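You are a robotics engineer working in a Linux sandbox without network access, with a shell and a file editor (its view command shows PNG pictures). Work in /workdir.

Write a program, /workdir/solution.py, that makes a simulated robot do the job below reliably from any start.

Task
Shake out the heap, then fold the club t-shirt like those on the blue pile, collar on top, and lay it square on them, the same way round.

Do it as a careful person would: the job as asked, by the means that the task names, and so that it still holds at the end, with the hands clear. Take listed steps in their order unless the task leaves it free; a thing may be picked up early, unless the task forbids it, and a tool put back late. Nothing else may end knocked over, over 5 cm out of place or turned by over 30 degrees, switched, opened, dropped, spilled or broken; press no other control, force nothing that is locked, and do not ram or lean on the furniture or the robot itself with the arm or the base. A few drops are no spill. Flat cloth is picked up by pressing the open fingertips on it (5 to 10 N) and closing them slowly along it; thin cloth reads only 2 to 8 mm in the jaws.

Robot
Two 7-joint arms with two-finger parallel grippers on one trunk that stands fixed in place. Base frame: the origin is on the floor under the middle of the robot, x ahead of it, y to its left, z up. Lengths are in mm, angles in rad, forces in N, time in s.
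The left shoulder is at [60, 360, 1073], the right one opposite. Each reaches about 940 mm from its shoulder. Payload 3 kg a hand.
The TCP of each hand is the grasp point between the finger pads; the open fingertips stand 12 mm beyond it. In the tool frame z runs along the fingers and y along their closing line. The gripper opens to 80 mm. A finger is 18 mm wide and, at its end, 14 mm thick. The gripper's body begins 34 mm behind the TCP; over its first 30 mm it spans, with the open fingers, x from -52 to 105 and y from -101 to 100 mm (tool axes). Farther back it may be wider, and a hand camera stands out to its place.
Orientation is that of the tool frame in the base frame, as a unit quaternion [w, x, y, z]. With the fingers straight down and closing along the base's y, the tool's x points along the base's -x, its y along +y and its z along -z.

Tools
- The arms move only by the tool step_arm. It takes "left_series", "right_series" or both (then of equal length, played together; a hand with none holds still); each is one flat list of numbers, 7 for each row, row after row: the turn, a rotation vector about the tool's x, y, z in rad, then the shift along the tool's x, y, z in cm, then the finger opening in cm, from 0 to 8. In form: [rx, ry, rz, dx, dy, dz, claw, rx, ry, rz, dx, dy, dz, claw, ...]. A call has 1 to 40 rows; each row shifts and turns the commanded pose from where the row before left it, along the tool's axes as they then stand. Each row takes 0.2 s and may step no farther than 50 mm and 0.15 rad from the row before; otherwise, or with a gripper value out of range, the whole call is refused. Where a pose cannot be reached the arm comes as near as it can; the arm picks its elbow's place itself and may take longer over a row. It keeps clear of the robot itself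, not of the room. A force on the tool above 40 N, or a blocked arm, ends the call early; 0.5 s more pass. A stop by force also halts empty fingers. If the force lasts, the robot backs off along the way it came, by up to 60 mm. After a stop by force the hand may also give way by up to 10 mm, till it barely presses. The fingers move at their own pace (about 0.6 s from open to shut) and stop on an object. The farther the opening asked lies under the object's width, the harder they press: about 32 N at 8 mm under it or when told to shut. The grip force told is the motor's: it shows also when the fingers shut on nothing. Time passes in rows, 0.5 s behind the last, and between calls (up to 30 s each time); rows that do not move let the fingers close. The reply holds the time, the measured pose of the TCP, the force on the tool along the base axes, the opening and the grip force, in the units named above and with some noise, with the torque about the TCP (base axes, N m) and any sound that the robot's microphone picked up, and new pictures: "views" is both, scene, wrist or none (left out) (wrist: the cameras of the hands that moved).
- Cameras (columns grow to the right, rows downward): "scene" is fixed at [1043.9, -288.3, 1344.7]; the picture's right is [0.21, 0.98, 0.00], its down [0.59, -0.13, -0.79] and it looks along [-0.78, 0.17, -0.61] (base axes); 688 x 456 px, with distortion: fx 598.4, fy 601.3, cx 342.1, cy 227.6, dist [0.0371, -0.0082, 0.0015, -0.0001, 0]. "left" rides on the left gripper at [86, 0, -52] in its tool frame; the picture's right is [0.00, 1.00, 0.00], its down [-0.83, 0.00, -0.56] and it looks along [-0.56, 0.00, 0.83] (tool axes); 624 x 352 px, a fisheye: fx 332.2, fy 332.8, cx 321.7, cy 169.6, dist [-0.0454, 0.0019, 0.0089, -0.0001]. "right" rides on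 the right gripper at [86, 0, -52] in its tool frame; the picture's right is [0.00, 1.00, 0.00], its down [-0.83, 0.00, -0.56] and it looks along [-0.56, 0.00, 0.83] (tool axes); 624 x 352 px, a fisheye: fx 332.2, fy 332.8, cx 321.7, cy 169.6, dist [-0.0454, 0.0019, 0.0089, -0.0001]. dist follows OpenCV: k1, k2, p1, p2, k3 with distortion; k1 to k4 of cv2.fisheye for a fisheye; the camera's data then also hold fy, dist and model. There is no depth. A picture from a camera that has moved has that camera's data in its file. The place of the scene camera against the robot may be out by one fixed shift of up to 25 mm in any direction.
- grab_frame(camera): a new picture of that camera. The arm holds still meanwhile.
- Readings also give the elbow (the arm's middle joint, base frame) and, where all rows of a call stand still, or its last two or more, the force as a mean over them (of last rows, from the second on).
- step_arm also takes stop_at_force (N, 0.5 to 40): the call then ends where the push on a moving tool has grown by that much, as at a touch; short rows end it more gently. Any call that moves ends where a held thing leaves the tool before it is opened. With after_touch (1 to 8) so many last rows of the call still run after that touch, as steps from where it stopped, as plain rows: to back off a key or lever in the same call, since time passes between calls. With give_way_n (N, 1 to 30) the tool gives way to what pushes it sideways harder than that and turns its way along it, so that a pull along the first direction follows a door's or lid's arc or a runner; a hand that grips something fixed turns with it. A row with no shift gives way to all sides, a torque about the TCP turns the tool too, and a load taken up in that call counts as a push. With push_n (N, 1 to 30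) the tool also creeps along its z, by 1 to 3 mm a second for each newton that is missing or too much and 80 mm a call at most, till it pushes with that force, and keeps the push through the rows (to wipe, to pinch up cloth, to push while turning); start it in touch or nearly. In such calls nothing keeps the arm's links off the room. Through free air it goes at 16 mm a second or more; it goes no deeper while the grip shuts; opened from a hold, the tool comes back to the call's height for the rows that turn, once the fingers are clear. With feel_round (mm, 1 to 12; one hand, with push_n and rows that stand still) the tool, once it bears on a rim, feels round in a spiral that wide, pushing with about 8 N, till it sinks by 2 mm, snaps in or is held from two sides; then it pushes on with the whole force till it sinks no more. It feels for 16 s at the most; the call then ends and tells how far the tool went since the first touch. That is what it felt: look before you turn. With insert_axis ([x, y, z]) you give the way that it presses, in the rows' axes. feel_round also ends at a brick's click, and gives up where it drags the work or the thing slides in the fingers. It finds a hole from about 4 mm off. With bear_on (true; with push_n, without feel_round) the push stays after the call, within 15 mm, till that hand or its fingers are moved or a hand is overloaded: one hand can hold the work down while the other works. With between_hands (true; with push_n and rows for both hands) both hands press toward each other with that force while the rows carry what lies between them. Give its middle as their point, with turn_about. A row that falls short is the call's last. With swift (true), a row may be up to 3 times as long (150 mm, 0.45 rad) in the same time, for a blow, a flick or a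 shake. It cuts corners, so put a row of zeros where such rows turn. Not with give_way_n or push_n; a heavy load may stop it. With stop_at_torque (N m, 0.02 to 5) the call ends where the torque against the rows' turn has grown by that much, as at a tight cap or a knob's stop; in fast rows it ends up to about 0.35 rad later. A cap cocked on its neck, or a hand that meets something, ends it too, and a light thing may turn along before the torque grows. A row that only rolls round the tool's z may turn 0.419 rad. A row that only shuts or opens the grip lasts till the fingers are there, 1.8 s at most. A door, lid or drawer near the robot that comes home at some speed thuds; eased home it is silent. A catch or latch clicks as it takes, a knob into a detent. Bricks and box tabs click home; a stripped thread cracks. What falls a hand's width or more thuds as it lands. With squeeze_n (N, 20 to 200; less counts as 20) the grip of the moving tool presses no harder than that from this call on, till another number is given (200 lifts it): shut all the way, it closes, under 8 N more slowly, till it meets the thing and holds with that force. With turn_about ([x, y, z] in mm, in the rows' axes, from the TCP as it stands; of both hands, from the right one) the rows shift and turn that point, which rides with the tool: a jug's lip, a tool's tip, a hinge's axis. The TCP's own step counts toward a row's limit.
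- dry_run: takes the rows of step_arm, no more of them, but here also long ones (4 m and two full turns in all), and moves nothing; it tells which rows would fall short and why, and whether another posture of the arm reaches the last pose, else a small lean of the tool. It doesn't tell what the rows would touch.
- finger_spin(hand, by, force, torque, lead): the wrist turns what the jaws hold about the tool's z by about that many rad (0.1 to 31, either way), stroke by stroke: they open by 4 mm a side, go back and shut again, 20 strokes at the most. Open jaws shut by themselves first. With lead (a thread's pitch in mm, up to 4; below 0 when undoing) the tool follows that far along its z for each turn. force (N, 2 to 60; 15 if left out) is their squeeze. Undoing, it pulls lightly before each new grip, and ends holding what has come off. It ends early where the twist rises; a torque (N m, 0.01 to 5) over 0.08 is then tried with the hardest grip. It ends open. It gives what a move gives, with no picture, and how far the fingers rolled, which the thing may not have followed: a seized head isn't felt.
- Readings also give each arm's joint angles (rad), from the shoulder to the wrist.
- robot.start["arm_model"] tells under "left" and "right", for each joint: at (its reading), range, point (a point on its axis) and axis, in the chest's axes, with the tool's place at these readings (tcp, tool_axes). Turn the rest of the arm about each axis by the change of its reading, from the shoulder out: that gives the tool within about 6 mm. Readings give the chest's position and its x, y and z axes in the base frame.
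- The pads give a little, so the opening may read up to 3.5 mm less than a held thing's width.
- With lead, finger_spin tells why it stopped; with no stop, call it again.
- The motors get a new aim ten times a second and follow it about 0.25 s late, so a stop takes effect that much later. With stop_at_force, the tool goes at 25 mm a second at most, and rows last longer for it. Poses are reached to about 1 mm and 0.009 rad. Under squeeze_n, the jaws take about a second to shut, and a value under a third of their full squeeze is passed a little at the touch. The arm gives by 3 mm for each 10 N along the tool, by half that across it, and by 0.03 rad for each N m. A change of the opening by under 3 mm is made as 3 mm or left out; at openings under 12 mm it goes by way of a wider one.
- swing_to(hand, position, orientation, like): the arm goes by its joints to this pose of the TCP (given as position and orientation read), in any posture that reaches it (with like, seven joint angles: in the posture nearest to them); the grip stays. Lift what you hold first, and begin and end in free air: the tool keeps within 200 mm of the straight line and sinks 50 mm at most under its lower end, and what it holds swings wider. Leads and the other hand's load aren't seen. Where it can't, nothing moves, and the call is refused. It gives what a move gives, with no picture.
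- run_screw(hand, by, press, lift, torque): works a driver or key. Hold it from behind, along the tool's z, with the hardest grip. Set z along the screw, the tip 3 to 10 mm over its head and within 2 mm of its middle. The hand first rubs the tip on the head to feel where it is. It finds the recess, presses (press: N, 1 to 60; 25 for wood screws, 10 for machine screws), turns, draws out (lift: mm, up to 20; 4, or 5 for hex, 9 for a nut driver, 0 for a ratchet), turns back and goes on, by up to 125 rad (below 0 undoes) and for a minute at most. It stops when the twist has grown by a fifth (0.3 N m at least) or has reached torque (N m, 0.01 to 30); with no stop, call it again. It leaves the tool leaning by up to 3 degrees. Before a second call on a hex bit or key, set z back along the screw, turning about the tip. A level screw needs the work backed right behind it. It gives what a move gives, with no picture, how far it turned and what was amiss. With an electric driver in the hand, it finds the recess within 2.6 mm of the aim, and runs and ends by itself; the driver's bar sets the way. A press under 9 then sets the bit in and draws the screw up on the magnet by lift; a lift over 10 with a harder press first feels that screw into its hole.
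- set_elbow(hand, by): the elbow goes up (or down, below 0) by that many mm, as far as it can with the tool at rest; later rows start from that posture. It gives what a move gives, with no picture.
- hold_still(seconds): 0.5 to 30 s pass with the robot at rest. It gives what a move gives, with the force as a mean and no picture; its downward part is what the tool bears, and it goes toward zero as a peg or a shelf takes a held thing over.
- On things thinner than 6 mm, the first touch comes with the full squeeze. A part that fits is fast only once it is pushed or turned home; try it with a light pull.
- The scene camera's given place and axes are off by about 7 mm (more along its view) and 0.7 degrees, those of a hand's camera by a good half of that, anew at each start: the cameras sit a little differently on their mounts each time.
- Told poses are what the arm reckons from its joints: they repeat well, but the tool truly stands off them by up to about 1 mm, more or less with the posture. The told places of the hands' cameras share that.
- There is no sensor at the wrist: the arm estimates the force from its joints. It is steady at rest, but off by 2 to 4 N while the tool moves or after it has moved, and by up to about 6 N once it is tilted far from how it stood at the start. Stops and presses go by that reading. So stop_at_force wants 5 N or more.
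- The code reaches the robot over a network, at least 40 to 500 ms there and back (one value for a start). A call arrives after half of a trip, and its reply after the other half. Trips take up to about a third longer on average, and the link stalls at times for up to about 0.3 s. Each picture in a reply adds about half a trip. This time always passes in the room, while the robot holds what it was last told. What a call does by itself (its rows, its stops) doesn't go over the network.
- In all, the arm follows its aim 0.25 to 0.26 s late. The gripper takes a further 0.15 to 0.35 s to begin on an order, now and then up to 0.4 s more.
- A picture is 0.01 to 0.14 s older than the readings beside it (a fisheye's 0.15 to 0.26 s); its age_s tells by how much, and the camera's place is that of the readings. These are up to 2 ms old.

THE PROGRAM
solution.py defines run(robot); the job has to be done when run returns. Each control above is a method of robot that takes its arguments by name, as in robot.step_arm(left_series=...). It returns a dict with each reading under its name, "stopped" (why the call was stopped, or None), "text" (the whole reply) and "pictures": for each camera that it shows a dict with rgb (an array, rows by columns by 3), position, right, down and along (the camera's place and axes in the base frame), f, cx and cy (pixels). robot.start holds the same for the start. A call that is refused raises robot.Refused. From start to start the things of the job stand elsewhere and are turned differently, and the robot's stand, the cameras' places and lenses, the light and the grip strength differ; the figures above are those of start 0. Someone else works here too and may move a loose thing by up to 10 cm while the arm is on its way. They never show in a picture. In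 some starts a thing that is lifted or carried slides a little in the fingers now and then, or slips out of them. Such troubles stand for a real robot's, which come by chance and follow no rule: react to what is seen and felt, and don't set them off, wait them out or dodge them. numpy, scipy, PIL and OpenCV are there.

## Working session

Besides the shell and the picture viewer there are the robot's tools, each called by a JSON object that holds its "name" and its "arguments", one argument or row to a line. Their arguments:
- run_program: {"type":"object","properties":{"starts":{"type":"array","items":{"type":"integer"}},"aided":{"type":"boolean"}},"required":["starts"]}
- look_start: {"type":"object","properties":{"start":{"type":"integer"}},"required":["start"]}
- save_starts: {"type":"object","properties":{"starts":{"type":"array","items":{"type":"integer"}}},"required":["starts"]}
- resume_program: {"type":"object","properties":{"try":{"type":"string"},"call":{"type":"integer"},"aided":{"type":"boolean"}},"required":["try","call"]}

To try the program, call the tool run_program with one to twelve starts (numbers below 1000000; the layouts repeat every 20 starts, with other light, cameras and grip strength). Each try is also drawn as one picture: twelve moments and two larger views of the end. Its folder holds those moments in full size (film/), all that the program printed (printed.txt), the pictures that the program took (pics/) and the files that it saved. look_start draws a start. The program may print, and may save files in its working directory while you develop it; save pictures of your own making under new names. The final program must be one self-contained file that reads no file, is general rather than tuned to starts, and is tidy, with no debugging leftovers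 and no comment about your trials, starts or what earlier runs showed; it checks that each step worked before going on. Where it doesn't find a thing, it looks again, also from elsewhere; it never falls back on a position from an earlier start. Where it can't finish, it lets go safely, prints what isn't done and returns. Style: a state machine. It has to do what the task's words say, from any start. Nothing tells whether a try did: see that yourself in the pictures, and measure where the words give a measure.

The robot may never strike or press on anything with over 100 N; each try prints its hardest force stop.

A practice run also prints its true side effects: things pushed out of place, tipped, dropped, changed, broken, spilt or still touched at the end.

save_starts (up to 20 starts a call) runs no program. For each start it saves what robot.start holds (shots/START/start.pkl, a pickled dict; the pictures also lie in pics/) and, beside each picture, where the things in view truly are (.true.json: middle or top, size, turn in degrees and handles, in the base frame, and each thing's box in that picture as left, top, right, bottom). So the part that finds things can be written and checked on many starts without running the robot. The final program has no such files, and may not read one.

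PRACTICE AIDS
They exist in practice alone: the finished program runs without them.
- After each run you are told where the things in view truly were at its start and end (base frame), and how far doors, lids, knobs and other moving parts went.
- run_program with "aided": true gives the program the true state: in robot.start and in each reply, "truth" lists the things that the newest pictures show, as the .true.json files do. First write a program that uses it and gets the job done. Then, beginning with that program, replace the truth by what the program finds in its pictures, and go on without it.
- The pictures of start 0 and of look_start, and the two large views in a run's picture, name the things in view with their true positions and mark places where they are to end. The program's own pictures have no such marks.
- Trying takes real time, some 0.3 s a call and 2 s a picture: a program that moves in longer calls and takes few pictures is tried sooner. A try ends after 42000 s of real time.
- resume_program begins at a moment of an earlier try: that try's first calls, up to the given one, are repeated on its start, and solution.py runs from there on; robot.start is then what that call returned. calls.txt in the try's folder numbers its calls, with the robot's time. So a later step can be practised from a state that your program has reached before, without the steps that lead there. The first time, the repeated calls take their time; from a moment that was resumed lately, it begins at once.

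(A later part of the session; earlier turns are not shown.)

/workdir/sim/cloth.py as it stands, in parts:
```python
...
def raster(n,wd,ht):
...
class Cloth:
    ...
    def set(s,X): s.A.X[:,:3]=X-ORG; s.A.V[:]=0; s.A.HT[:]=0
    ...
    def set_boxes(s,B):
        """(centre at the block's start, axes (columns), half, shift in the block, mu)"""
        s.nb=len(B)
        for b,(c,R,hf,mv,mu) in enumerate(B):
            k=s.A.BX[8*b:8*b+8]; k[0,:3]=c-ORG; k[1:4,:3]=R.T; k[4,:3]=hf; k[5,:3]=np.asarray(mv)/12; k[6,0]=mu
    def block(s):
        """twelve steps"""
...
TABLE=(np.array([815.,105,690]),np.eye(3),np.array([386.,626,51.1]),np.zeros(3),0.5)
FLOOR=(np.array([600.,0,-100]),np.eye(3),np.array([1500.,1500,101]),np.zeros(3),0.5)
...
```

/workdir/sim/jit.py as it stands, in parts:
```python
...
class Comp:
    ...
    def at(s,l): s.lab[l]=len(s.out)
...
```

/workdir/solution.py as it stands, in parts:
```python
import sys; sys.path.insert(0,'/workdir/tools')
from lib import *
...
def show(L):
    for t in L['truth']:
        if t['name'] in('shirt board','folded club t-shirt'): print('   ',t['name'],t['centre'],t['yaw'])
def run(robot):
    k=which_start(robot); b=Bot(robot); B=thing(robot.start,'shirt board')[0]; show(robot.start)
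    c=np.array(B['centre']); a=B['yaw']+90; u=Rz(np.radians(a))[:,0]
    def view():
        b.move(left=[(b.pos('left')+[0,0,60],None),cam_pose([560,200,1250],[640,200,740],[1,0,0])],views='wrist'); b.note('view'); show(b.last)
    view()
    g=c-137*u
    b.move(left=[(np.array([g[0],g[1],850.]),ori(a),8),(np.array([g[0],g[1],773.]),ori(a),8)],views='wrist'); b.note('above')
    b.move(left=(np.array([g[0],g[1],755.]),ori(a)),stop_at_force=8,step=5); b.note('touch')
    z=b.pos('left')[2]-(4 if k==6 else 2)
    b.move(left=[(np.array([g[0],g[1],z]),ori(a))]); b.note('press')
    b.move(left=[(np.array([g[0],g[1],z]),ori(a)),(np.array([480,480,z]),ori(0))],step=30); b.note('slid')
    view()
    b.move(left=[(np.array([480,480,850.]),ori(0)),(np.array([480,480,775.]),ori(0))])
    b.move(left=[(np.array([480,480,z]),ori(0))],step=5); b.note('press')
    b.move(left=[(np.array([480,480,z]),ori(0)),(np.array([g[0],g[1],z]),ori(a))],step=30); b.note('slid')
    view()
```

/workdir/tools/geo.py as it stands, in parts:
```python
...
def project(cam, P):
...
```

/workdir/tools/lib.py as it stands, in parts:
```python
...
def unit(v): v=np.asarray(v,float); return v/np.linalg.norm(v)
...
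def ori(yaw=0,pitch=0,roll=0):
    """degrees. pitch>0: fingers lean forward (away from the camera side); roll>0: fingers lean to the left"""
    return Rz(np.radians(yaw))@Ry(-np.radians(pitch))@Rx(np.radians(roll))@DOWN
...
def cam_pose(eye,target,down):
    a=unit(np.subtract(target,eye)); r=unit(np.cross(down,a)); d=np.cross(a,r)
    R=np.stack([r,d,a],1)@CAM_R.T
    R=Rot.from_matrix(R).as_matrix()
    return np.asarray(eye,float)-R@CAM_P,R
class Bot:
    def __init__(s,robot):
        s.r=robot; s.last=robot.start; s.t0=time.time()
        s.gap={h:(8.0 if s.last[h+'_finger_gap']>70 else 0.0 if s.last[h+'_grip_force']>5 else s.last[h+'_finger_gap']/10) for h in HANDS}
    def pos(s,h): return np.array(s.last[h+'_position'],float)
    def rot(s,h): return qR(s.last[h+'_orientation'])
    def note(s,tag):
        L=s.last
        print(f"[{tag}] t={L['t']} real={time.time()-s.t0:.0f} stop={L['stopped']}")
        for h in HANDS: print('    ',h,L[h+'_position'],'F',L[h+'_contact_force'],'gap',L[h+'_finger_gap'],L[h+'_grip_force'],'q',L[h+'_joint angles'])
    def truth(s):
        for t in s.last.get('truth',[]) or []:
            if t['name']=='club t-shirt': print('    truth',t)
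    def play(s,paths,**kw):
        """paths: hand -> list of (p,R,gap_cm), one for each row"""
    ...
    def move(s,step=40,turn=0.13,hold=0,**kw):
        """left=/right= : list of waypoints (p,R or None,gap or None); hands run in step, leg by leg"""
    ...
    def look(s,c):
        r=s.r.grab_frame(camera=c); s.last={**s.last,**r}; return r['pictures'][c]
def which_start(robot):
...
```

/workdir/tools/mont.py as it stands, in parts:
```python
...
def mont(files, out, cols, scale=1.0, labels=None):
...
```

View /workdir/view/a.png

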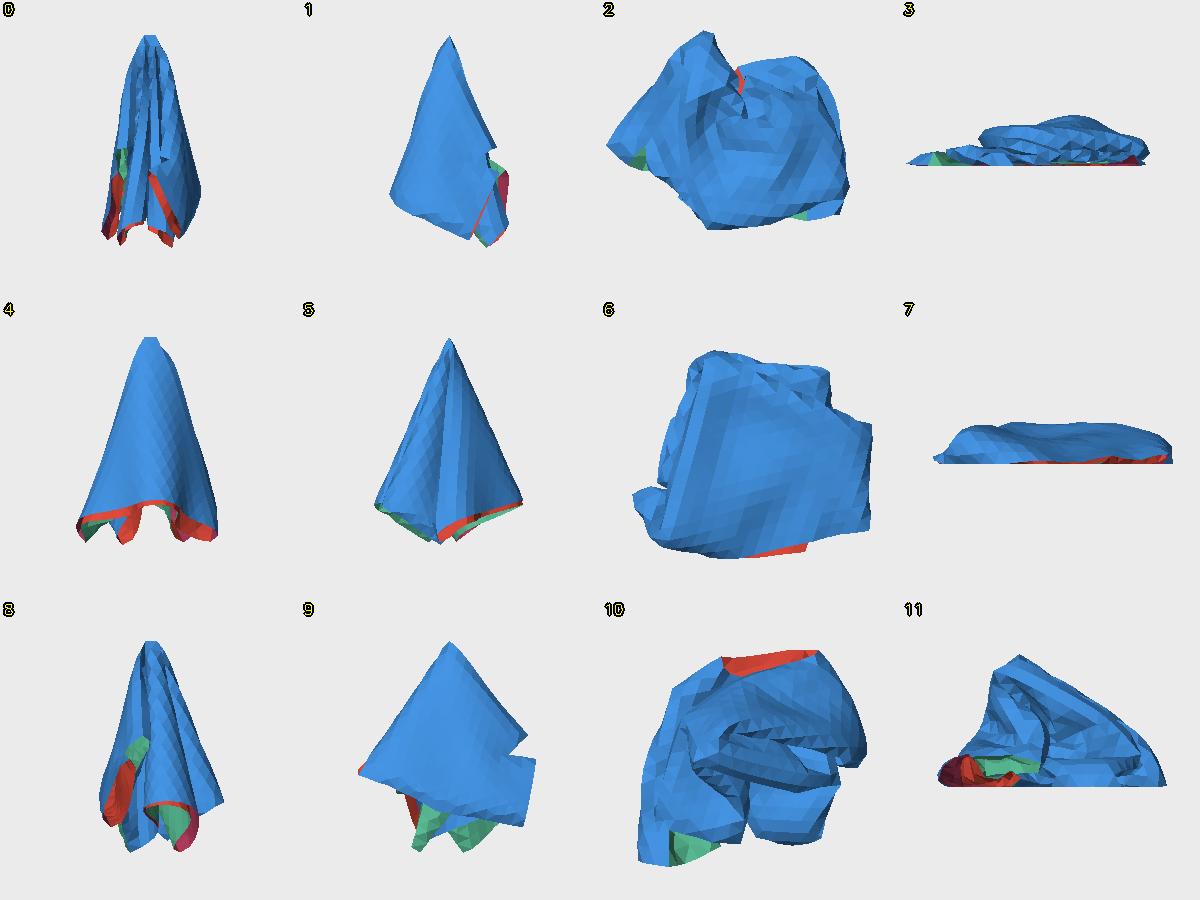

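```bash
cd /workdir/sim && cat > kin.py <<'E'
import numpy as np, pickle
from scipy.spatial.transform import Rotation as Rot
MODEL=pickle.load(open('/workdir/shots/0/start.pkl','rb'))['arm_model']; CHEST=np.array([0,0,1073.])
def rodr(a,t):
    K=np.array([[0,-a[2],a[1]],[a[2],0,-a[0]],[-a[1],a[0],0]]); return np.eye(3)+np.sin(t)*K+(1-np.cos(t))*K@K
class Arm:
    def __init__(s,h):
        m=MODEL[h]; s.at=np.array(m['at']); s.P=np.array(m['point'])+CHEST; s.ax=np.array(m['axis']); s.ax/=np.linalg.norm(s.ax,axis=1)[:,None]
        s.tcp=np.array(m['tcp'])+CHEST; s.R0=Rot.from_matrix(np.array(m['tool_axes']).T).as_matrix(); s.lo,s.hi=np.array(m['range']).T
    def fk(s,q):
        R=np.eye(3); t=np.zeros(3); P=np.empty((7,3)); A=np.empty((7,3))
        for i in range(7):
            P[i]=R@s.P[i]+t; A[i]=R@s.ax[i]; Q=rodr(A[i],q[i]-s.at[i]); R=Q@R; t=Q@(t-P[i])+P[i]
        return R@s.tcp+t,R@s.R0,P,A
    def ik(s,q,p,R,n=25):
        q=np.array(q,float)
        for it in range(n):
            p0,R0,P,A=s.fk(q); e=np.r_[(p-p0)/300,Rot.from_matrix(R@R0.T).as_rotvec()]
            if np.abs(e).max()<5e-4 and it: break
            J=np.r_[np.cross(A,p0-P).T/300,A.T]; w=np.clip(np.minimum(q-s.lo,s.hi-q)/.25,.05,1); Jw=J*w
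            Ji=w[:,None]*(Jw.T@np.linalg.inv(Jw@Jw.T+2e-3*np.eye(6))); g=np.zeros(7)
            if it==0: g[2]=-.08*q[2]; g+=.5*(np.maximum(s.lo+.3-q,0)-np.maximum(q-s.hi+.3,0))
            dq=Ji@e+g-Ji@(J@g); q=np.clip(q+dq*min(1,.3/np.abs(dq).max()),s.lo,s.hi); q[3]=max(q[3],.5)
        p0,R0,P,A=s.fk(q); return q,np.linalg.norm(p-p0),Rot.from_matrix(R@R0.T).magnitude()
    def balls(s,q):
        p,R,P,A=s.fk(q); B=[]
        for a,b,r in((P[0],P[2],65),(P[2],P[3],65),(P[3],P[4],60),(P[4],P[6]-R[:,2]*0,55),(p-R[:,2]*280,p-R[:,2]*120,50)):
            B+=[np.r_[a+(b-a)*u,r] for u in np.linspace(0,1,6)]
        B+=[np.r_[p+R@[0,y,-66],34] for y in(-68,-34,0,34,68)]+[np.r_[p+R@[80,0,-58],28],np.r_[p+R@[45,0,-66],30],np.r_[p+R@[0,0,-12],22]]
        return np.array(B)
ARMS={h:Arm(h) for h in('left','right')}
def clearance(ql,qr):
    a,b=ARMS['left'].balls(ql),ARMS['right'].balls(qr); return (np.linalg.norm(a[:,None,:3]-b[None,:,:3],axis=2)-a[:,3,None]-b[:,3]).min()
E
cat > fake.py <<'E'
"""Stand-in for the simulated robot, on my own cloth model."""
import numpy as np, cv2, pickle, json, os, sys, collections
sys.path.insert(0,'/workdir/tools')
from scipy.spatial.transform import Rotation as Rot
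from cloth import *; from kin import *; from geo import project
HANDS=('left','right'); BL=0.012
CAM_P=np.array([86.,0,-52]); CAM_R=np.array([[0,1,0],[-.8273,0,-.5617],[-.5617,0,.8273]]).T
def Rz(a): return rodr(np.array([0,0,1.]),a)
def texture(P):
    top=P['neck'][1]; T=np.zeros((2,560,700,3),np.uint8); T[:]=(50,92,146); px=lambda L:np.int32([(350+a,top-b) for a,b in L]); f=T[0]
    for L in([(-75,142),(0,135),(75,142),(75,156),(0,163),(-75,156)],[(-4,120),(4,120),(7,140),(4,190),(-4,190),(-7,140)],[(-28,188),(0,182),(28,188),(28,197),(-28,197)]): cv2.fillPoly(f,[px(L)],(215,170,65))
    t=np.zeros((30,230),np.uint8); cv2.putText(t,'HARBOUR FLYERS',(2,24),0,.85,255,3); t=cv2.resize(t,(180,28))[::-1]; f[int(top)-238:int(top)-210,260:440][t>100]=(205,205,205)
    for k,d in((0,P['fd']),(1,P['bd'])): cv2.ellipse(T[k],(350,int(top)),(int(P['neck'][0]+11),int(d+11)),0,180,360,(42,76,120),10)
    return T
def boxmesh(c,R,hf,step=25):
    V=[];T=[];n0=0
    for a in range(3):
        b,d=(a+1)%3,(a+2)%3; nb,nd=int(2*hf[b]/step)+2,int(2*hf[d]/step)+2
        for sg in(-1,1):
            G=np.zeros((nb,nd,3)); G[...,a]=sg*hf[a]; G[...,b]=np.linspace(-hf[b],hf[b],nb)[:,None]; G[...,d]=np.linspace(-hf[d],hf[d],nd)
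            I=np.arange(nb*nd).reshape(nb,nd)+n0; n0+=nb*nd; V.append(G.reshape(-1,3))
            T+=[np.c_[I[:-1,:-1].ravel(),I[1:,:-1].ravel(),I[1:,1:].ravel()],np.c_[I[:-1,:-1].ravel(),I[1:,1:].ravel(),I[:-1,1:].ravel()]]
    return np.concatenate(V)@R.T+c,np.concatenate(T)
class Hand: pass
class Refused(Exception): pass
class Fake:
    Refused=Refused
    def __init__(s,start=0,seed=0,out=None,cloth=None,slip=0.,**kw):
        s.rng=np.random.default_rng(seed*100+start); s.c=cloth or Cloth(**kw); s.out=out; s.t=0.; s.calls=0; s.film=[]; s.warn=collections.OrderedDict(); s.slip=slip; s.awake_t=0; s.snap=[]
        d=s.d=pickle.load(open(f'/workdir/shots/{start%20}/start.pkl','rb')); s.tex=texture(s.c.pat); s.rays={}; s.calm=0; s.lat=s.rng.uniform(.05,.5); s.slide={}
        B=[t for c in('left','scene') for t in json.load(open(f'/workdir/shots/{start%20}/pics/000_{c}.true.json'))['things'] if t['name']=='folded club t-shirt' and t['centre'][2]>780][0]
        s.board=np.array([B['centre'][0]-2.5,B['centre'][1]+.5,np.radians(B['yaw']+89)]); s.home=s.board.copy(); s.H={}; s.gain=s.rng.uniform(.75,1.2)*s.rng.uniform(.93,1.07,3)
        for h in HANDS:
            a=s.H[h]=Hand(); a.q=np.array(d[h+'_joint angles']); a.p,a.R=np.array(d[h+'_position']),np.diag([-1.,1,-1]); a.cmd=(a.p.copy(),a.R.copy()); a.aim=a.cmd
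            a.hist=collections.deque([(a.p,a.R)]*31,31); a.gap=a.gcmd=80.; a.gh=collections.deque([80.]*42,42); a.held=None; a.F=np.zeros(3); a.press=0; a.bias=np.zeros(3); a.stack=0
            a.ce=(s.rng.normal(0,2.2,3),Rot.from_rotvec(s.rng.normal(0,.004,3)).as_matrix())
        if out: os.makedirs(out,exist_ok=True)
    def heap(s,seed,at=(630,-210)):
        c=s.c; f=f'/workdir/sim/heaps/{len(c.UV)}_{seed}.npy'; r=np.random.default_rng(seed); c.set_boxes([TABLE]); A=c.A
        if not os.path.exists(f):
            c.flat(np.array([800,100]),r.uniform(0,360),r.random()<.6); g=np.linalg.norm(c.UV-c.UV[r.integers(len(c.UV))]*[.7,.7]-[0,70],axis=1)<14; A.W[g]=0
            for i in range(200): A.KV[g,:3]=[0,0,.35*(i<130)]; c.block()
            while c.X[g,2].min()>860: A.KV[g,:3]=[.1*np.cos(i/15),.1*np.sin(i/15),-.3]; i+=1; c.block()
            A.W[:]=1
            for i in range(130): c.block()
            os.makedirs(os.path.dirname(f),exist_ok=True); np.save(f,c.X)
        X=np.load(f); m=np.r_[X[:,:2].mean(0),0]; c.set((X-m)@Rz(s.rng.uniform(0,6.28)).T+np.r_[at,0]); s.begin()
    def begin(s): s.start=s.reply(('scene','left','right')); s.start['arm_model']=s.d['arm_model']
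    def pile_boxes(s):
        R=Rz(s.board[2]); c=s.board[:2]
        return [(np.r_[c,747.5],R,np.array([150,130,7.5])),(np.r_[c,775],R,np.array([120,102,20.]))]
    def hand_boxes(s,a):
        g=a.gap/2+7
        return [(a.p+a.R@c,a.R,np.array(hf,float)) for c,hf in(([0,g,-11],[9,7,23]),([0,-g,-11],[9,7,23]),([0,0,-67],[30,100,33]),([68,0,-58],[36,22,22]),([0,0,-190],[45,45,90]))]
    def support(s,P):
        l=(P[:,:2]-s.board[:2])@Rz(s.board[2])[:2,:2]; z=np.where((P[:,0]>430)&(P[:,0]<1200)&(P[:,1]>-520)&(P[:,1]<730),740.,0)
        z=np.where((np.abs(l)<[144,124]).all(1),755,z); return np.where((np.abs(l)<[120,102]).all(1),795,z)
    def say(s,k,v=''):
        if k not in s.warn: s.warn[k]=f't={s.t:.1f} {v}'; print('   !!',k,s.warn[k])
    def tick(s):
        c=s.c; A=c.A; X=c.X; B=[TABLE,FLOOR]; near=False; b0=s.board.copy()
        for h,a in s.H.items():
            a.hist.append(a.aim); a.gh.append(a.gcmd); old=s.hand_boxes(a); Hs=list(a.hist)[:21:4]
            p=np.mean([x[0] for x in Hs],0); U,_,Vt=np.linalg.svd(sum(x[1] for x in Hs)); R=U@Vt; g=a.gap/2+7; a.F=np.zeros(3); a.press=0
            if p[2]<900:
                tips=p+np.array([[x,y,12] for y in(g,-g) for x in(-9,9)])@R.T; sup=s.support(tips); mid=tips.reshape(2,2,3).mean(1)
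                for k in range(2):
                    if a.held is None: a.stack=min(20,1.2*np.sum((np.linalg.norm(X[:,:2]-mid[k,:2],axis=1)<22)&(X[:,2]<mid[k,2]+30))/6.)
                    sup[2*k:2*k+2]+=a.stack if a.held is None else 1
                pen=(sup-tips[:,2]).max(); a.press=pen
                if pen>0: p=p+[0,0,pen]; a.F[2]=pen/.3
                if pen>12: s.say('pressed hard '+h,pen)
                body=p+np.array([[x,y,-34] for x in(-52,30) for y in(-100,0,100)]+[[105,-25,-34],[105,25,-34],[112,0,-70]])@R.T
                if (s.support(body)>body[:,2]).any(): s.say('hand body hits '+h,np.round(p))
                for t in tips:
                    if t[2]<754:
                        Rb=Rz(s.board[2])[:2,:2]; l=(t[:2]-s.board[:2])@Rb; q=np.array([150,130])-np.abs(l)
                        if q.min()>0:
                            k=np.argmin(q); n=-np.sign(l[k])*Rb[:,k]; r=t[:2]-s.board[:2]; d=n*q[k]; key=(h,round(float((t-p)@R[:,1])),round(float((t-p)@R[:,0])))
                            if key in s.slide and s.slide[key][0]>s.t-.02: tg=Rb[:,1-k]; d=d+tg*np.clip(l[1-k]-s.slide[key][1][1-k],-.6*q[k],.6*q[k])
                            J=np.array([-r[1],r[0]]); f=np.linalg.solve(np.eye(2)+np.outer(J,J)/110**2,d); s.board+=np.r_[f,J@f/110**2]
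                            s.slide[key]=(s.t,(t[:2]-s.board[:2])@Rz(s.board[2])[:2,:2])
            a.p,a.R=p,R; g0=a.gap; want=a.gh[0]; L=(X-p)@R
            if want<g0-.01 and a.held is None and a.gcmd<12 and g0>14:
                flat=a.press>-4 and p[2]<900; S=(np.abs(L[:,0])<12)&(np.abs(L[:,1])<g0/2+(11 if flat else 1))&(L[:,2]>-34)&(L[:,2]<(40 if flat else 13))&(A.W>0)
                if S.any(): a.held=np.where(S)[0]; a.L0=L[S]; a.g0=g0; a.flat=flat; A.W[S]=0; a.gmin=float(np.clip(S.sum()/(g0+20)*13,2,25)); a.grip=a.L0; a.opening=False
            floor=a.gmin if a.held is not None else 0; a.gap=max(g0+np.clip(want-g0,-1.6,1.6),floor)
            if a.held is not None:
                if a.gap>g0+.01 and a.gap>a.gmin+5 or s.slip and a.gap<=floor and s.rng.random()<s.slip*BL:
                    if a.gap<=g0: print('   (slipped)',h,s.t)
                    A.W[a.held]=1; a.held=None; a.free_t=s.t
                else:
                    T=a.L0.copy(); k=min(1,(a.gap+5)/(a.g0+5)); f=a.g0/2+2; y=np.abs(T[:,1])
                    if a.flat:
                        k=max(k,.25); ridge=np.maximum(f-y,0)*np.sqrt(1-k*k); T[:,1]=np.sign(T[:,1])*(np.minimum(y,f)*k+np.maximum(y-f,0)); T[:,2]-=ridge
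                    else: T[:,1]*=max(k,.3)
                    A.KV[a.held,:3]=(p+T@R.T-X[a.held])/12
                    m=np.isin(c.E,a.held); k=m[:,0]!=m[:,1]; e=c.E[k]; sg=np.where(m[k,0],1,-1)[:,None]; d=(X[e[:,1]]-X[e[:,0]])*sg; l=np.linalg.norm(d,axis=1)
                    a.F+=((np.maximum(l-c.EL[k],0)/l)[:,None]*d).sum(0)*.15; near=True
            if ((np.abs(L[:,0])<120)&(np.abs(L[:,1])<120)&(L[:,2]<40)).any():
                near=True
                for k,(o,n) in enumerate(zip(old,s.hand_boxes(a))):
                    if k>=2 or a.held is None and (p[2]>=900 or a.press<-25): B.append((o[0],n[1],n[2]+2,n[0]-o[0],.5))
        mv=np.r_[s.board[:2]-b0[:2],0]; B+=[(c0-mv,R,hf+1.1,mv,.7) for c0,R,hf in s.pile_boxes()]
        s.calm=0 if near or np.abs(mv).max()>0 and (np.linalg.norm(X[:,:2]-s.board[:2],axis=1)<200).any() else s.calm+1
        if s.calm<60: c.set_boxes(B); c.block(); s.awake_t+=BL
        else: A.V[:]=0
        s.t+=BL
        if s.out and int(s.t/1.5)>=len(s.film): s.film.append(s.overview())
    def wait(s,t):
        for i in range(int(round(t/BL))): s.tick()
    def plan(s,kw):
        out={}
        for h in HANDS:
            if kw.get(h+'_series') is not None:
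                p,R=s.H[h].cmd; q=s.H[h].q; out[h]=[]; rows=np.array(kw[h+'_series'],float).reshape(-1,7); k=3 if kw.get('swift') else 1
                if not 0<len(rows)<=40: raise Refused('rows')
                for r in rows:
                    if not kw.get('dry') and(np.linalg.norm(r[3:6])>5*k+1e-6 or np.linalg.norm(r[:3])>.15*k+1e-6 or not 0<=r[6]<=8): raise Refused(f'row too long {r}')
                    p=p+R@r[3:6]*10; R=R@Rot.from_rotvec(r[:3]).as_matrix(); q0=q; q,ep,er=ARMS[h].ik(q,p,R); got=(p,R) if ep<2 and er<.02 else ARMS[h].fk(q)[:2]
                    out[h].append((got,r[6]*10,q,(p,R),ep,er,np.abs(q-q0).max(),np.linalg.norm(r[3:6])*10))
        if len({len(v) for v in out.values()})!=1: raise Refused('lengths')
        return out
    def step_arm(s,**kw):
        P=s.plan(kw); s.wait(s.lat/2); stop=None; F0={h:s.H[h].F.copy() for h in P}; n=len(next(iter(P.values()))); sf=kw.get('stop_at_force'); off={h:np.zeros(3) for h in P}
        if kw.get('push_n'):
            for i in range(250):
                for h in P:
                    a=s.H[h]; d=np.clip((kw['push_n']-a.F[2])*.03,-.2,.2)*a.R[:,2]; off[h]+=d; a.aim=(a.aim[0]+d,a.aim[1])
                s.tick()
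                if all(abs(s.H[h].F[2]-kw['push_n'])<2 for h in P): break
        for k in range(n):
            m=int(max([17]+[P[h][k][6]/2.2/BL for h in P]+[P[h][k][7]/25/BL for h in P if sf])); A0={h:s.H[h].aim for h in P}; rv={}
            for h in P:
                got,g,q,cmd,ep,er,_,l=P[h][k]; a=s.H[h]; a.q=q; a.cmd=(got[0]+off[h],got[1]); rv[h]=Rot.from_matrix(A0[h][1].T@got[1]).as_rotvec()
                if l==0 and abs(g-a.gcmd)>3 and not rv[h].any(): m=max(m,int((.5+abs(g-a.gap)/133)/BL))
                a.gcmd=g
                if ep>4 or er>.04: s.say(f'short {h} call {s.calls+1}',f'row {k} by {ep:.0f} mm {er:.2f} rad at {np.round(cmd[0])} q {np.round(q,2)}')
            cl=clearance(s.H['left'].q,s.H['right'].q)
            if cl<15: s.say(f'arms close call {s.calls+1}',f'row {k} {cl:.0f}')
            for h in P:
                b=ARMS[h].balls(s.H[h].q)
                if (b[:,1]-b[:,3]).min()<-560 or (b[:,1]+b[:,3]).max()>760: s.say(f'shelf {h} call {s.calls+1}',f'row {k}')
            for j in range(1,m+1):
                for h in P: s.H[h].aim=(A0[h][0]+(P[h][k][0][0]+off[h]-A0[h][0])*j/m,A0[h][1]@rodr(rv[h]/(np.linalg.norm(rv[h])+1e-12),np.linalg.norm(rv[h])*j/m))
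                s.tick()
                for h in P:
                    f=np.linalg.norm(s.H[h].F-F0[h])
                    if sf and f>sf: stop=f'stopped in row {k+1} ({h} hand): the force on the tool changed by as much as was asked'
                    if np.linalg.norm(s.H[h].F)>40: stop=f'stopped in row {k+1} ({h} hand): the force on the tool passed its limit'; s.say('force stop',h)
                if stop: break
            if stop:
                for h in P: a=s.H[h]; a.aim=a.cmd=(a.p.copy(),a.R.copy())
                break
        s.wait(.5); v=kw.get('views'); r=s.reply((['scene'] if v in('scene','both') else [])+(list(P) if v in('wrist','both') else [])); r['stopped']=stop; return r
    def dry_run(s,**kw):
        P=s.plan(dict(kw,dry=True)); return {'text':str({h:[k for k,r in enumerate(v) if r[4]>3] for h,v in P.items()})}
    def grab_frame(s,camera): s.wait(s.lat/2); return s.reply([camera])
    def hold_still(s,seconds): s.wait(seconds+s.lat/2); return s.reply([])
    def reply(s,cams):
        r={'stopped':None,'text':'','t':round(s.t,1),'pictures':{}}; s.calls+=s.t>0
        for h,a in s.H.items():
            q=Rot.from_matrix(a.R).as_quat(); r.update({h+'_position':np.round(a.p+s.rng.normal(0,.3,3),1).tolist(),h+'_orientation':np.round(q[[3,0,1,2]],3).tolist(),h+'_contact_force':np.round(a.F+s.rng.normal(0,1.5,3),1).tolist(),h+'_finger_gap':round(a.gap,1),h+'_grip_force':30. if a.gcmd<a.gap-1 or a.gcmd==0 else 0.,h+'_joint angles':np.round(a.q,3).tolist()})
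        for k in cams:
            cam=dict(s.d['pictures'][k]); true=dict(cam)
            if k!='scene':
                a=s.H[k]
                for D,p,R in((cam,a.p+a.R@CAM_P,a.R@CAM_R),(true,a.p+a.R@(CAM_P+a.ce[0]),a.R@CAM_R@a.ce[1])): D.update(position=p,right=R[:,0],down=R[:,1],along=R[:,2])
            cam['rgb']=s.render(true,k); r['pictures'][k]=cam
            if s.out: cv2.imwrite(f'{s.out}/{s.calls:03d}_{k}.png',cam['rgb'][...,::-1]); json.dump({a:(b.tolist() if isinstance(b,np.ndarray) else b) for a,b in cam.items() if a!='rgb'},open(f'{s.out}/{s.calls:03d}_{k}.json','w'))
        X=s.c.X; K=s.c.key; f=lambda v:np.round(v).tolist()
        r['truth']=[{'name':'club t-shirt','centre':f(X.mean(0)),'top_z':f(X[:,2].max()),'own_corners':[f(X[K[k]]) for k in('hem-','hem+','tip+','tip-')],'neck':f((X[K['neck+']]+X[K['neck-']])/2)},{'name':'shirt board','centre':f(np.r_[s.board[:2],747]),'yaw':float(np.degrees(s.board[2])-90)}]
        s.snap.append(X.astype(np.float32))
        if s.t>0: s.wait(s.lat/2*(1+len(cams)))
        return r
    def render(s,cam,name,size=None):
        ht,wd=size or cam['rgb'].shape[:2]; c=s.c; A=c.A; X=c.X; V=[X]; T=[c.T]; col=[np.zeros((len(c.T),3))]; n=len(X); eye=np.asarray(cam['position']); pb=s.pile_boxes()
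        M=[(pb[0],(95,103,108)),((pb[1][0],pb[1][1],pb[1][2]),(-1,0,0))]
        for h,a in s.H.items():
            hb=s.hand_boxes(a); M+=[(b,(70,68,70)) for b in hb[:2]]+[((a.p+a.R@[0,sg*(a.gap/2+20),-28],a.R,np.array([9,12,12.])),(190,190,195)) for sg in(-1,1)]
            if h!=name:
                M+=[(b,(205,203,205)) for b in hb[2:]]; P=ARMS[h].fk(a.q)[2]
                for u,v in((P[0],P[2]),(P[3],P[4]),(P[4],P[6])):
                    z=(v-u)/np.linalg.norm(v-u); x=np.cross(z,[.1,.2,.97]); x/=np.linalg.norm(x); M.append((((u+v)/2,np.c_[x,np.cross(z,x),z],np.array([48,48,np.linalg.norm(v-u)/2+45])),(215,213,215)))
        for b,k in M: v,t=boxmesh(*b); V.append(v); T.append(t+n); n+=len(v); col.append(np.tile(k,(len(t),1)))
        V,T,col=map(np.concatenate,(V,T,col)); A.RP[:n,:2]=project(cam,V); A.RP[:n,2]=np.linalg.norm(V-eye,axis=1); A.RT3[:T.size]=T.ravel(); Z=A.ZB[:ht*wd]; Z[:]=[0,0,1e9,-1]; c.raster(len(T),wd,ht)
        if name not in s.rays:
            u,v=np.meshgrid((np.arange(wd)-cam['cx'])/cam['f'],(np.arange(ht)-cam['cy'])/cam['fy']); r=np.hypot(u,v)+1e-9; k=cam['dist']; th=r.copy()
            for i in range(6): th=r/(1+k[0]*th**2+k[1]*th**4+(k[2]*th**6+k[3]*th**8 if cam['model']=='fisheye' else 0))
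            if cam['model']!='fisheye': th=np.arctan(th)
            s.rays[name]=np.stack([u/r*np.sin(th),v/r*np.sin(th),np.cos(th)],-1).reshape(-1,3)
        D=s.rays[name]@np.array([cam['right'],cam['down'],cam['along']]); d=(740-eye[2])/np.minimum(D[:,2],-1e-6); P=eye+D*d[:,None]; on=(P[:,0]>430)&(P[:,0]<1200)&(P[:,1]>-520)&(P[:,1]<730)
        im=np.where(on[:,None],[185.,142,100],np.where(D[:,2:]<-.4,[110.,55,25],[85,88,95])); k=np.where((Z[:,3]>=0)&((Z[:,2]<d)|~on))[0]; t=Z[k,3].astype(int); w=np.c_[1-Z[k,0]-Z[k,1],Z[k,:2]]
        N=np.cross(V[T[:,1]]-V[T[:,0]],V[T[:,2]]-V[T[:,0]]); N/=np.linalg.norm(N,axis=1)[:,None]+1e-9; n=N[t]; rgb=col[t].astype(float); cl=t<len(c.T); inside=(n*D[k]).sum(1)>0; n[inside]*=-1
        uv=(c.UV[c.T[t[cl]]]*w[cl,:,None]).sum(1); rgb[cl]=s.tex[((c.TP[t[cl]]<0)|inside[cl]).astype(int),np.clip(uv[:,1],0,559).astype(int),(uv[:,0]+350).astype(int)]
        m=rgb[:,0]<0; l=((V[T[t[m]]]*w[m,:,None]).sum(1)-pb[1][0])@pb[1][1]; rgb[m]=s.tex[0,(l[:,0]+c.pat['neck'][1]-122).astype(int),(350-l[:,1]).astype(int)]
        im[k]=rgb*(.62+.4*np.clip(n@[-.3,.3,.9],-.5,1))[:,None]; dep=np.minimum(np.where(on,d,3000),Z[:,2]).reshape(ht,wd).astype(np.float32); dep=np.minimum(dep,3000)
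        ao=1-.4*np.clip(cv2.GaussianBlur(np.clip(dep-cv2.erode(dep,np.ones((5,5)))-6,0,15),(0,0),1.5)/15,0,1); im=cv2.GaussianBlur((im.reshape(ht,wd,3)*ao[...,None]*s.gain).astype(np.float32),(0,0),.9)
        return np.clip(im+s.rng.normal(0,2.5,im.shape),0,255).astype(np.uint8)
    def overview(s):
        e=np.array([1500,0,1750.]); a=np.array([620,0,900.])-e; a/=np.linalg.norm(a); r=np.array([0,1.,0])
        im=s.render(dict(position=e,along=a,right=r,down=np.cross(a,r),f=330,fy=330,cx=160,cy=130,dist=[0]*5,model='radial'),'over',(260,320))[...,::-1].copy(); return im
    def score(s):
        X=s.c.X; l=(X[:,:2]-s.board[:2])@Rz(s.board[2])[:2,:2]; K=s.c.key; d=s.board-s.home
        return dict(t=round(s.t),awake=round(s.awake_t),lo=np.round(l.min(0)+[122,107.5]).tolist(),hi=np.round(l.max(0)-[122,107.5]).tolist(),z=np.round([X[:,2].min()-795,X[:,2].max()-795]).tolist(),neck=np.round((l[K['neck+']]+l[K['neck-']])/2).tolist(),board=np.round([d[0],d[1],np.degrees(d[2])]).tolist())
    def save_film(s,path,cols=8,a=0,b=None,n=40):
        from mont import mont
        I=list(range(len(s.film)))[int(a/1.5):None if b is None else int(b/1.5)]; I=I[::(len(I)+n-1)//n]; mont([s.film[i] for i in I],path,cols,.75,[f'{i*1.5:.0f}' for i in I])
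E
cat > run.py <<'E'
import sys,time,importlib.util; sys.path.insert(0,'/workdir/sim')
from fake import *
def load(path):
    sp=importlib.util.spec_from_file_location('sol',path); m=importlib.util.module_from_spec(sp); sp.loader.exec_module(m); return m
CL=dict(c=16.,seam=.6,comp=.12)
if __name__=='__main__':
    st=int(sys.argv[2]); seed=int(sys.argv[3]) if len(sys.argv)>3 else st; out=f'/workdir/fruns/{st}_{seed}'; os.system(f'rm -rf {out}')
    r=Fake(st,seed,out,**CL); r.heap(seed); t=time.time()
    try: load(sys.argv[1]).run(r)
    finally: print('real',round(time.time()-t),r.score()); r.save_film(out+'/film.png'); pickle.dump((r.snap,r.film),open(out+'/snap.pkl','wb'))
E
```

```text
(no output)
```

```bash
cd /workdir; cat >> tools/lib.py <<'E'
from geo import project
SH={'left':np.array([60,360,1073.]),'right':np.array([60,-360,1073.])}; SG={'left':1,'right':-1}; OTHER={'left':'right','right':'left'}
def V(*a): return np.array(a,float)
def reach(h,p,R):
    z=R[:,2]; d=p-207*z-SH[h]; a=d@z; return np.hypot(a,np.linalg.norm(d-a*z)-88)
def lean(h,p,yaw,limit=680):
    """fingers down, leaning outward as far as the reach needs"""
    r=unit((p-SH[h])*[1,1,0]); ax=np.cross(r,[0,0,1])
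    for t in np.radians(np.arange(0,111,2)):
        R=Rot.from_rotvec(ax*t).as_matrix()@ori(yaw)
        if reach(h,p,R)<limit: break
    return R
def line(h,p0,p1,y0,y1,g,n): return [(p,lean(h,p,y),g) for p,y in zip(np.linspace(p0,p1,n+1)[1:],np.linspace(y0,y1,n+1)[1:])]
def blue(rgb):
    f=cv2.GaussianBlur(rgb,(0,0),.7).astype(np.float32); return (f[...,2]-f[...,0])/(f[...,2]+f[...,0]+12)
GX,GY=np.meshgrid(np.arange(300,1100,2.),np.arange(-540,740,2.),indexing='ij')
def topmask(cam,z=743):
    uv=project(cam,np.stack([GX,GY,np.full_like(GX,z)],-1)).astype(np.float32)
    return cv2.remap(blue(cam['rgb']),uv[...,0],uv[...,1],cv2.INTER_LINEAR,borderValue=-1)>.1
E
cat > solution.py <<'E'
import sys; sys.path.insert(0,'/workdir/tools')
from lib import *
def thing(L,n): return [t for t in L['truth'] if t['name']==n]
def run(robot):
    b=Bot(robot); yaw={'left':0.,'right':0.}
    def note(tag):
        L=b.last; print(f"[{tag}] t={L['t']} real={time.time()-b.t0:.0f} {(L['stopped'] or '')[:70]}",*[f"{h[0]} {np.round(L[h+'_position']).astype(int)} F{L[h+'_contact_force']} gap {L[h+'_finger_gap']}" for h in HANDS])
        for t in thing(L,'club t-shirt') if L.get('pictures') else []: print('      own',np.array(t['own_corners'],int).tolist(),'neck',t['neck'],t.get('lies_open'))
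    def way(h,p,y=None,g=None,n=3):
        y=yaw[h] if y is None else y; W=line(h,way.p[h],V(*p),yaw[h],y,g,n); yaw[h]=y; way.p[h]=V(*p); return W
    way.p={h:b.pos(h) for h in HANDS}
    def go(**kw):
        b.move(step=49,turn=.145,**kw); way.p={h:b.pos(h) for h in HANDS}
    def stay(h,n): return [(way.p[h],None,None)]*n
    def shake(*hs,views=None):
        d=[V(-90,0,-40),V(0,0,0),V(60,0,40),V(0,0,0)]; P={}
        for h in hs:
            p,R=b.pos(h),b.rot(h); P[h]=[(p+x,R,0) for x in [V(-70,0,-50)]*2+[V(30,0,20)]*2+[V(-70,0,-50)]*2+[V(0,0,0)]*3]
        b.play(P,swift=True,views=views)
    def tip(h,d):
        m=topmask(b.last['pictures'][h])&(GX>435)&(GY>-515)&(GY<335); m=cv2.morphologyEx(m.astype(np.uint8),cv2.MORPH_OPEN,np.ones((3,3)))
        n,l,st,_=cv2.connectedComponentsWithStats(m); m=l==1+np.argmax(st[1:,4]); P=np.c_[GX[m],GY[m]]; t=P[np.argmax(P@d[:2])]
        a=unit(P[np.linalg.norm(P-t,axis=1)<45].mean(0)-t); print('      tip',t,a.round(2)); return t,a
    def pinch(h,t,a,**kw):
        y=np.degrees(np.arctan2(a[1],a[0])); y=(y+110)%180-110; p=np.r_[t+20*a,770.]
        go(**{h:way(h,p+[0,0,70],y,4)+way(h,p,n=1)+way(h,p-[0,0,17.5],n=1)}); note('pressed')
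        p,R=b.pos(h)-[0,0,2],b.rot(h); b.play({h:[(p+[0,0,.1*(k%2+1)],R,g) for k,g in enumerate((3,2,1,0,0,0,0))]}); note('shut'); way.p[h]=b.pos(h)
    # the pile aside
    B=thing(robot.start,'shirt board')[0]; c=V(*B['centre'][:2],0); a0=np.radians(B['yaw']+90); path=[]; a=a0
    def finger(c,a,back=0,z=757): return (c+Rz(a)@V(0,-130-9-back,0)+[0,0,z],ori(np.degrees(a)-90,-28),8)
    W=[finger(c,a,25,900),finger(c,a,25)]
    while c[1]<490:
        a+=np.clip(-a,-.08,.08); c=c+Rz(a)@V(0,30,0); W.append(finger(c,a,5))
    go(left=W+[finger(c,a,25),finger(c,a,25,950)]); yaw['left']=-90; note('pushed')
    C=V(*thing(robot.start,'club t-shirt')[0]['centre']); top=thing(robot.start,'club t-shirt')[0]['top_z']
    eyeL=cam_pose([560,200,1200],[620,30,740],[1,0,0]); eyeR=cam_pose([560,-200,1200],[620,-30,740],[1,0,0])
    go(left=[eyeL],right=way('right',C*[1,1,0]+[-10,0,top+80],g=5,n=1),views='wrist'); yaw['left']=0; print(thing(b.last,'shirt board'),thing(b.last,'folded club t-shirt')[:1])
    go(right=way('right',C*[1,1,0]+[-10,0,top-33],n=1)+[(way.p['right']+[0,0,-k*.2],None,0) for k in range(1,7)]+way('right',(650,-50,1180),30)); note('lifted')
    shake('right')
    go(right=way('right',(650,-50,1080),n=1)+way('right',(500,-330,790),n=4)+[(way.p['right']+[0,0,k*.2],None,6) for k in range(1,5)]+way('right',(420,-400,1000),0,8,n=1),left=[(eyeL[0]+[0,0,1],eyeL[1])],views='wrist'); note('laid 1')
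    pinch('left',*tip('left',V(.47,.88,0)))
    go(left=way('left',(660,0,1000),n=1)+way('left',(660,0,1420),-30,n=4),right=[cam_pose([480,-420,1150],[660,0,1100],[0,0,-1])],views='wrist'); note('lifted 2'); shake('left')
    go(left=way('left',(680,-60,1380),n=1)+way('left',(450,330,980),n=4),right=[eyeR],views='wrist'); yaw['right']=0; note('laid 2')
    pinch('right',*tip('right',V(.5,-.86,0)))
    T=thing(b.last,'club t-shirt')
    go(left=way('left',(600,230,1250),-90),right=way('right',(600,-230,1250),90)); note('both')
    b.move(left=(V(600,380,1250),),right=(V(600,-380,1250),),stop_at_force=6,views='both'); note('taut'); w=(b.pos('left')[1]-b.pos('right')[1])/2-12; way.p={h:b.pos(h) for h in HANDS}
    own=np.array(thing(b.last,'club t-shirt')[0]['own_corners']); hem=min(HANDS,key=lambda h:np.linalg.norm(own[:2]-b.pos(h),axis=1).min()); print('hem hand',hem)
    go(**{h:way(h,(700,SG[h]*w,1250),n=1) for h in HANDS}); shake(*HANDS)
    go(**{h:way(h,(790,SG[h]*w,1180),n=1)+way(h,(450,SG[h]*w,830),n=3) for h in HANDS})
    h=hem; go(**{h:[(way.p[h]+[0,0,k*.2],None,6) for k in range(1,5)]+[(way.p[h]+[0,0,120],None,8),cam_pose([560,SG[h]*100,1250],[620,SG[h]*30,740],[1,0,0])+(8,)]},views='both'); yaw[h]=0; note('laid 3')
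    pinch(h,*tip(h,V(1,0,0)))
    go(**{h:way(h,(620,SG[h]*200,1280),-SG[h]*90) for h in HANDS}); note('both')
    b.move(left=(V(620,380,1280),),right=(V(620,-380,1280),),stop_at_force=6,views='both'); note('taut'); w=(b.pos('left')[1]-b.pos('right')[1])/2-10; way.p={h:b.pos(h) for h in HANDS}
    go(**{h:way(h,(740,SG[h]*w,1280),n=1) for h in HANDS}); shake(*HANDS)
    go(**{h:way(h,(900,SG[h]*w,1200),n=2)+way(h,(490,SG[h]*w,775),n=4) for h in HANDS})
    go(**{h:[(way.p[h]+[0,0,k*.2],None,5) for k in range(1,5)]+[(way.p[h]+[0,0,120],None,8),cam_pose([600,SG[h]*170,1270],[660,SG[h]*60,740],[1,0,0])+(8,)] for h in HANDS},views='both'); note('flat')
E
(timeout 500 python3 sim/run.py solution.py 18 1 > f1.txt 2>&1 &  timeout 500 python3 sim/run.py solution.py 11 2 > f2.txt 2>&1; wait); cut -c1-190 f1.txt; tail -12 f2.txt | cut -c1-190
```

```text
[pushed] t=6.5 real=5  l [638 329 950] F[-0.9, -0.6, 0.8] gap 80.0 r [ 434 -453 1022] F[3.4, -0.7, 0.4] gap 80.0
[{'name': 'shirt board', 'centre': [642.0, 485.0, 747.0], 'yaw': -89.86897955307396}] []
[lifted] t=15.0 real=12  l [ 613  170 1119] F[-2.3, -2.0, 2.4] gap 80.0 r [ 650  -50 1180] F[-0.1, -1.6, -0.5] gap 3.5
[laid 1] t=23.9 real=23  l [ 612  170 1120] F[-1.5, 0.7, -1.4] gap 80.0 r [ 420 -400 1000] F[-1.7, -0.9, 0.2] gap 80.0
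      own [[671, -113, 741], [612, -33, 741], [544, -55, 766], [637, -428, 741]] neck [502.0, -332.0, 789.0] None
      tip [620. -30.] [-0.42 -0.91]
[pressed] t=28.4 real=25  l [612 -49 754] F[2.4, 3.1, 2.1] gap 40.0 r [ 420 -400 1000] F[-1.5, -0.5, 0.7] gap 80.0
[shut] t=30.9 real=28  l [612 -48 753] F[-1.9, 0.9, 7.6] gap 2.2 r [ 420 -400 1000] F[1.6, -0.4, -0.2] gap 80.0
   !! shelf right call 8 t=32.1 row 4
[lifted 2] t=38.4 real=37  l [ 660    0 1418] F[-0.6, 0.2, -0.1] gap 2.2 r [ 513 -341 1099] F[2.0, -0.1, 1.3] gap 80.0
      own [[743, -9, 1124], [664, -3, 1430], [630, -17, 1059], [556, -12, 885]] neck [695.0, 93.0, 965.0] None
   !! shelf right call 10 t=42.5 row 0
[laid 2] t=49.5 real=46  l [450 330 980] F[-1.2, 2.6, -1.0] gap 2.2 r [ 612 -171 1120] F[-2.0, -0.1, -0.9] gap 80.0
      own [[457, 178, 800], [460, 323, 986], [598, 228, 764], [547, 71, 741]] neck [602.0, 199.0, 752.0] None
      tip [546.  78.] [-0.31  0.95]
[pressed] t=54.1 real=50  l [449 330 980] F[0.2, -0.1, -0.2] gap 2.2 r [539  97 756] F[0.0, 1.1, 7.9] gap 40.0
[shut] t=56.5 real=53  l [449 331 980] F[-1.5, -2.2, 1.3] gap 2.2 r [540  97 753] F[-1.0, 2.2, 6.6] gap 3.9
[both] t=61.7 real=59  l [ 601  230 1250] F[-0.9, -1.1, 0.9] gap 2.2 r [ 600 -229 1249] F[0.6, -0.1, 0.5] gap 3.9
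[taut] t=65.6 real=65 stopped in row 2 (left hand): the force on the tool changed by as much l [ 600  295 1250] F[-1.9, -5.4, -0.6] gap 2.2 r [ 599 -294 1249] F[-1.7, 1.3, -2.1] gap 3.9
      own [[538, 43, 1089], [602, 279, 1255], [660, 79, 1003], [610, -284, 1254]] neck [586.0, -167.0, 1113.0] None
hem hand left
[laid 3] t=80.1 real=83  l [ 612   89 1165] F[3.3, -1.5, -0.1] gap 80.0 r [ 451 -284  830] F[-0.3, 1.4, -1.7] gap 3.9
      own [[465, -60, 741], [433, -9, 549], [576, 32, 741], [460, -281, 830]] neck [545.0, -266.0, 743.0] None
      tip [ 596. -104.] [-1.    0.05]
[pressed] t=84.2 real=87  l [ 576 -104  755] F[-2.4, 0.8, 4.7] gap 40.0 r [ 451 -284  830] F[-0.9, -0.5, 1.3] gap 3.9
[shut] t=86.6 real=89  l [ 576 -104  753] F[-0.4, 0.8, 11.7] gap 2.6 r [ 450 -284  830] F[-0.5, 3.7, -0.6] gap 3.9
[both] t=90.6 real=93  l [ 621  200 1277] F[2.7, -6.0, -2.8] gap 2.6 r [ 620 -200 1280] F[-1.1, 5.9, -2.1] gap 3.9
[taut] t=93.0 real=96 stopped in row 1 (right hand): the force on the tool changed by as muc l [ 621  228 1278] F[0.3, -10.4, -0.0] gap 2.6 r [ 620 -226 1279] F[-3.0, 13.3, -2.7] gap 3.9
      own [[597, -135, 975], [583, 66, 973], [629, 265, 1168], [627, -214, 1284]] neck [611.0, 36.0, 1266.0] None
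[flat] t=108.8 real=111  l [ 652  152 1185] F[-2.5, 0.2, 0.6] gap 80.0 r [ 652 -152 1185] F[0.6, 0.9, 3.5] gap 80.0
      own [[717, -166, 741], [725, 54, 748], [415, 109, 739], [470, -149, 774]] neck [508.0, 19.0, 753.0] None
real 111 {'t': 110, 'awake': 94, 'lo': [-105.0, -572.0], 'hi': [-4.0, -430.0], 'z': [-56.0, 16.0], 'neck': [-135.0, -465.0], 'board': [-3.0, 260.0, -13.0]}
hem hand right
[laid 3] t=77.0 real=55  l [449 368 831] F[1.8, 1.4, -0.0] gap 0.0 r [ 612  -88 1165] F[-1.4, 0.5, -0.1] gap 80.0
      own [[473, -437, 762], [463, -289, 745], [565, -414, 741], [521, -331, 741]] neck [538.0, -416.0, 772.0] None
      tip [ 662. -440.] [-0.99 -0.14]
[pressed] t=81.0 real=57  l [450 368 830] F[-3.3, -1.3, 0.8] gap 0.0 r [ 642 -443  756] F[-0.1, -1.2, 11.1] gap 40.0
[shut] t=83.2 real=59  l [450 367 831] F[3.4, 0.7, -1.6] gap 0.0 r [ 643 -443  753] F[-0.0, 1.4, 7.7] gap 5.2
[both] t=86.4 real=62  l [ 620  201 1280] F[-1.1, 0.1, 0.9] gap 0.0 r [ 619 -200 1278] F[-0.7, -1.6, -1.1] gap 5.2
[taut] t=94.3 real=69  l [ 620  381 1280] F[1.2, -1.3, -0.5] gap 0.0 r [ 621 -380 1280] F[-0.2, -4.6, -3.6] gap 5.2
      own [[578, -435, 917], [649, -366, 951], [643, -366, 1218], [588, -279, 1072]] neck [618.0, -418.0, 1213.0] None
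[flat] t=108.6 real=80  l [ 652  153 1186] F[1.3, -1.3, -0.2] gap 80.0 r [ 652 -152 1186] F[0.7, -2.7, -0.9] gap 80.0
      own [[744, -453, 741], [795, -347, 742], [528, -323, 764], [538, -245, 752]] neck [536.0, -445.0, 763.0] None
real 80 {'t': 109, 'awake': 69, 'lo': [-97.0, -913.0], 'hi': [21.0, -857.0], 'z': [-54.0, 34.0], 'neck': [-119.0, -949.0], 'board': [-2.0, 291.0, 9.0]}
```

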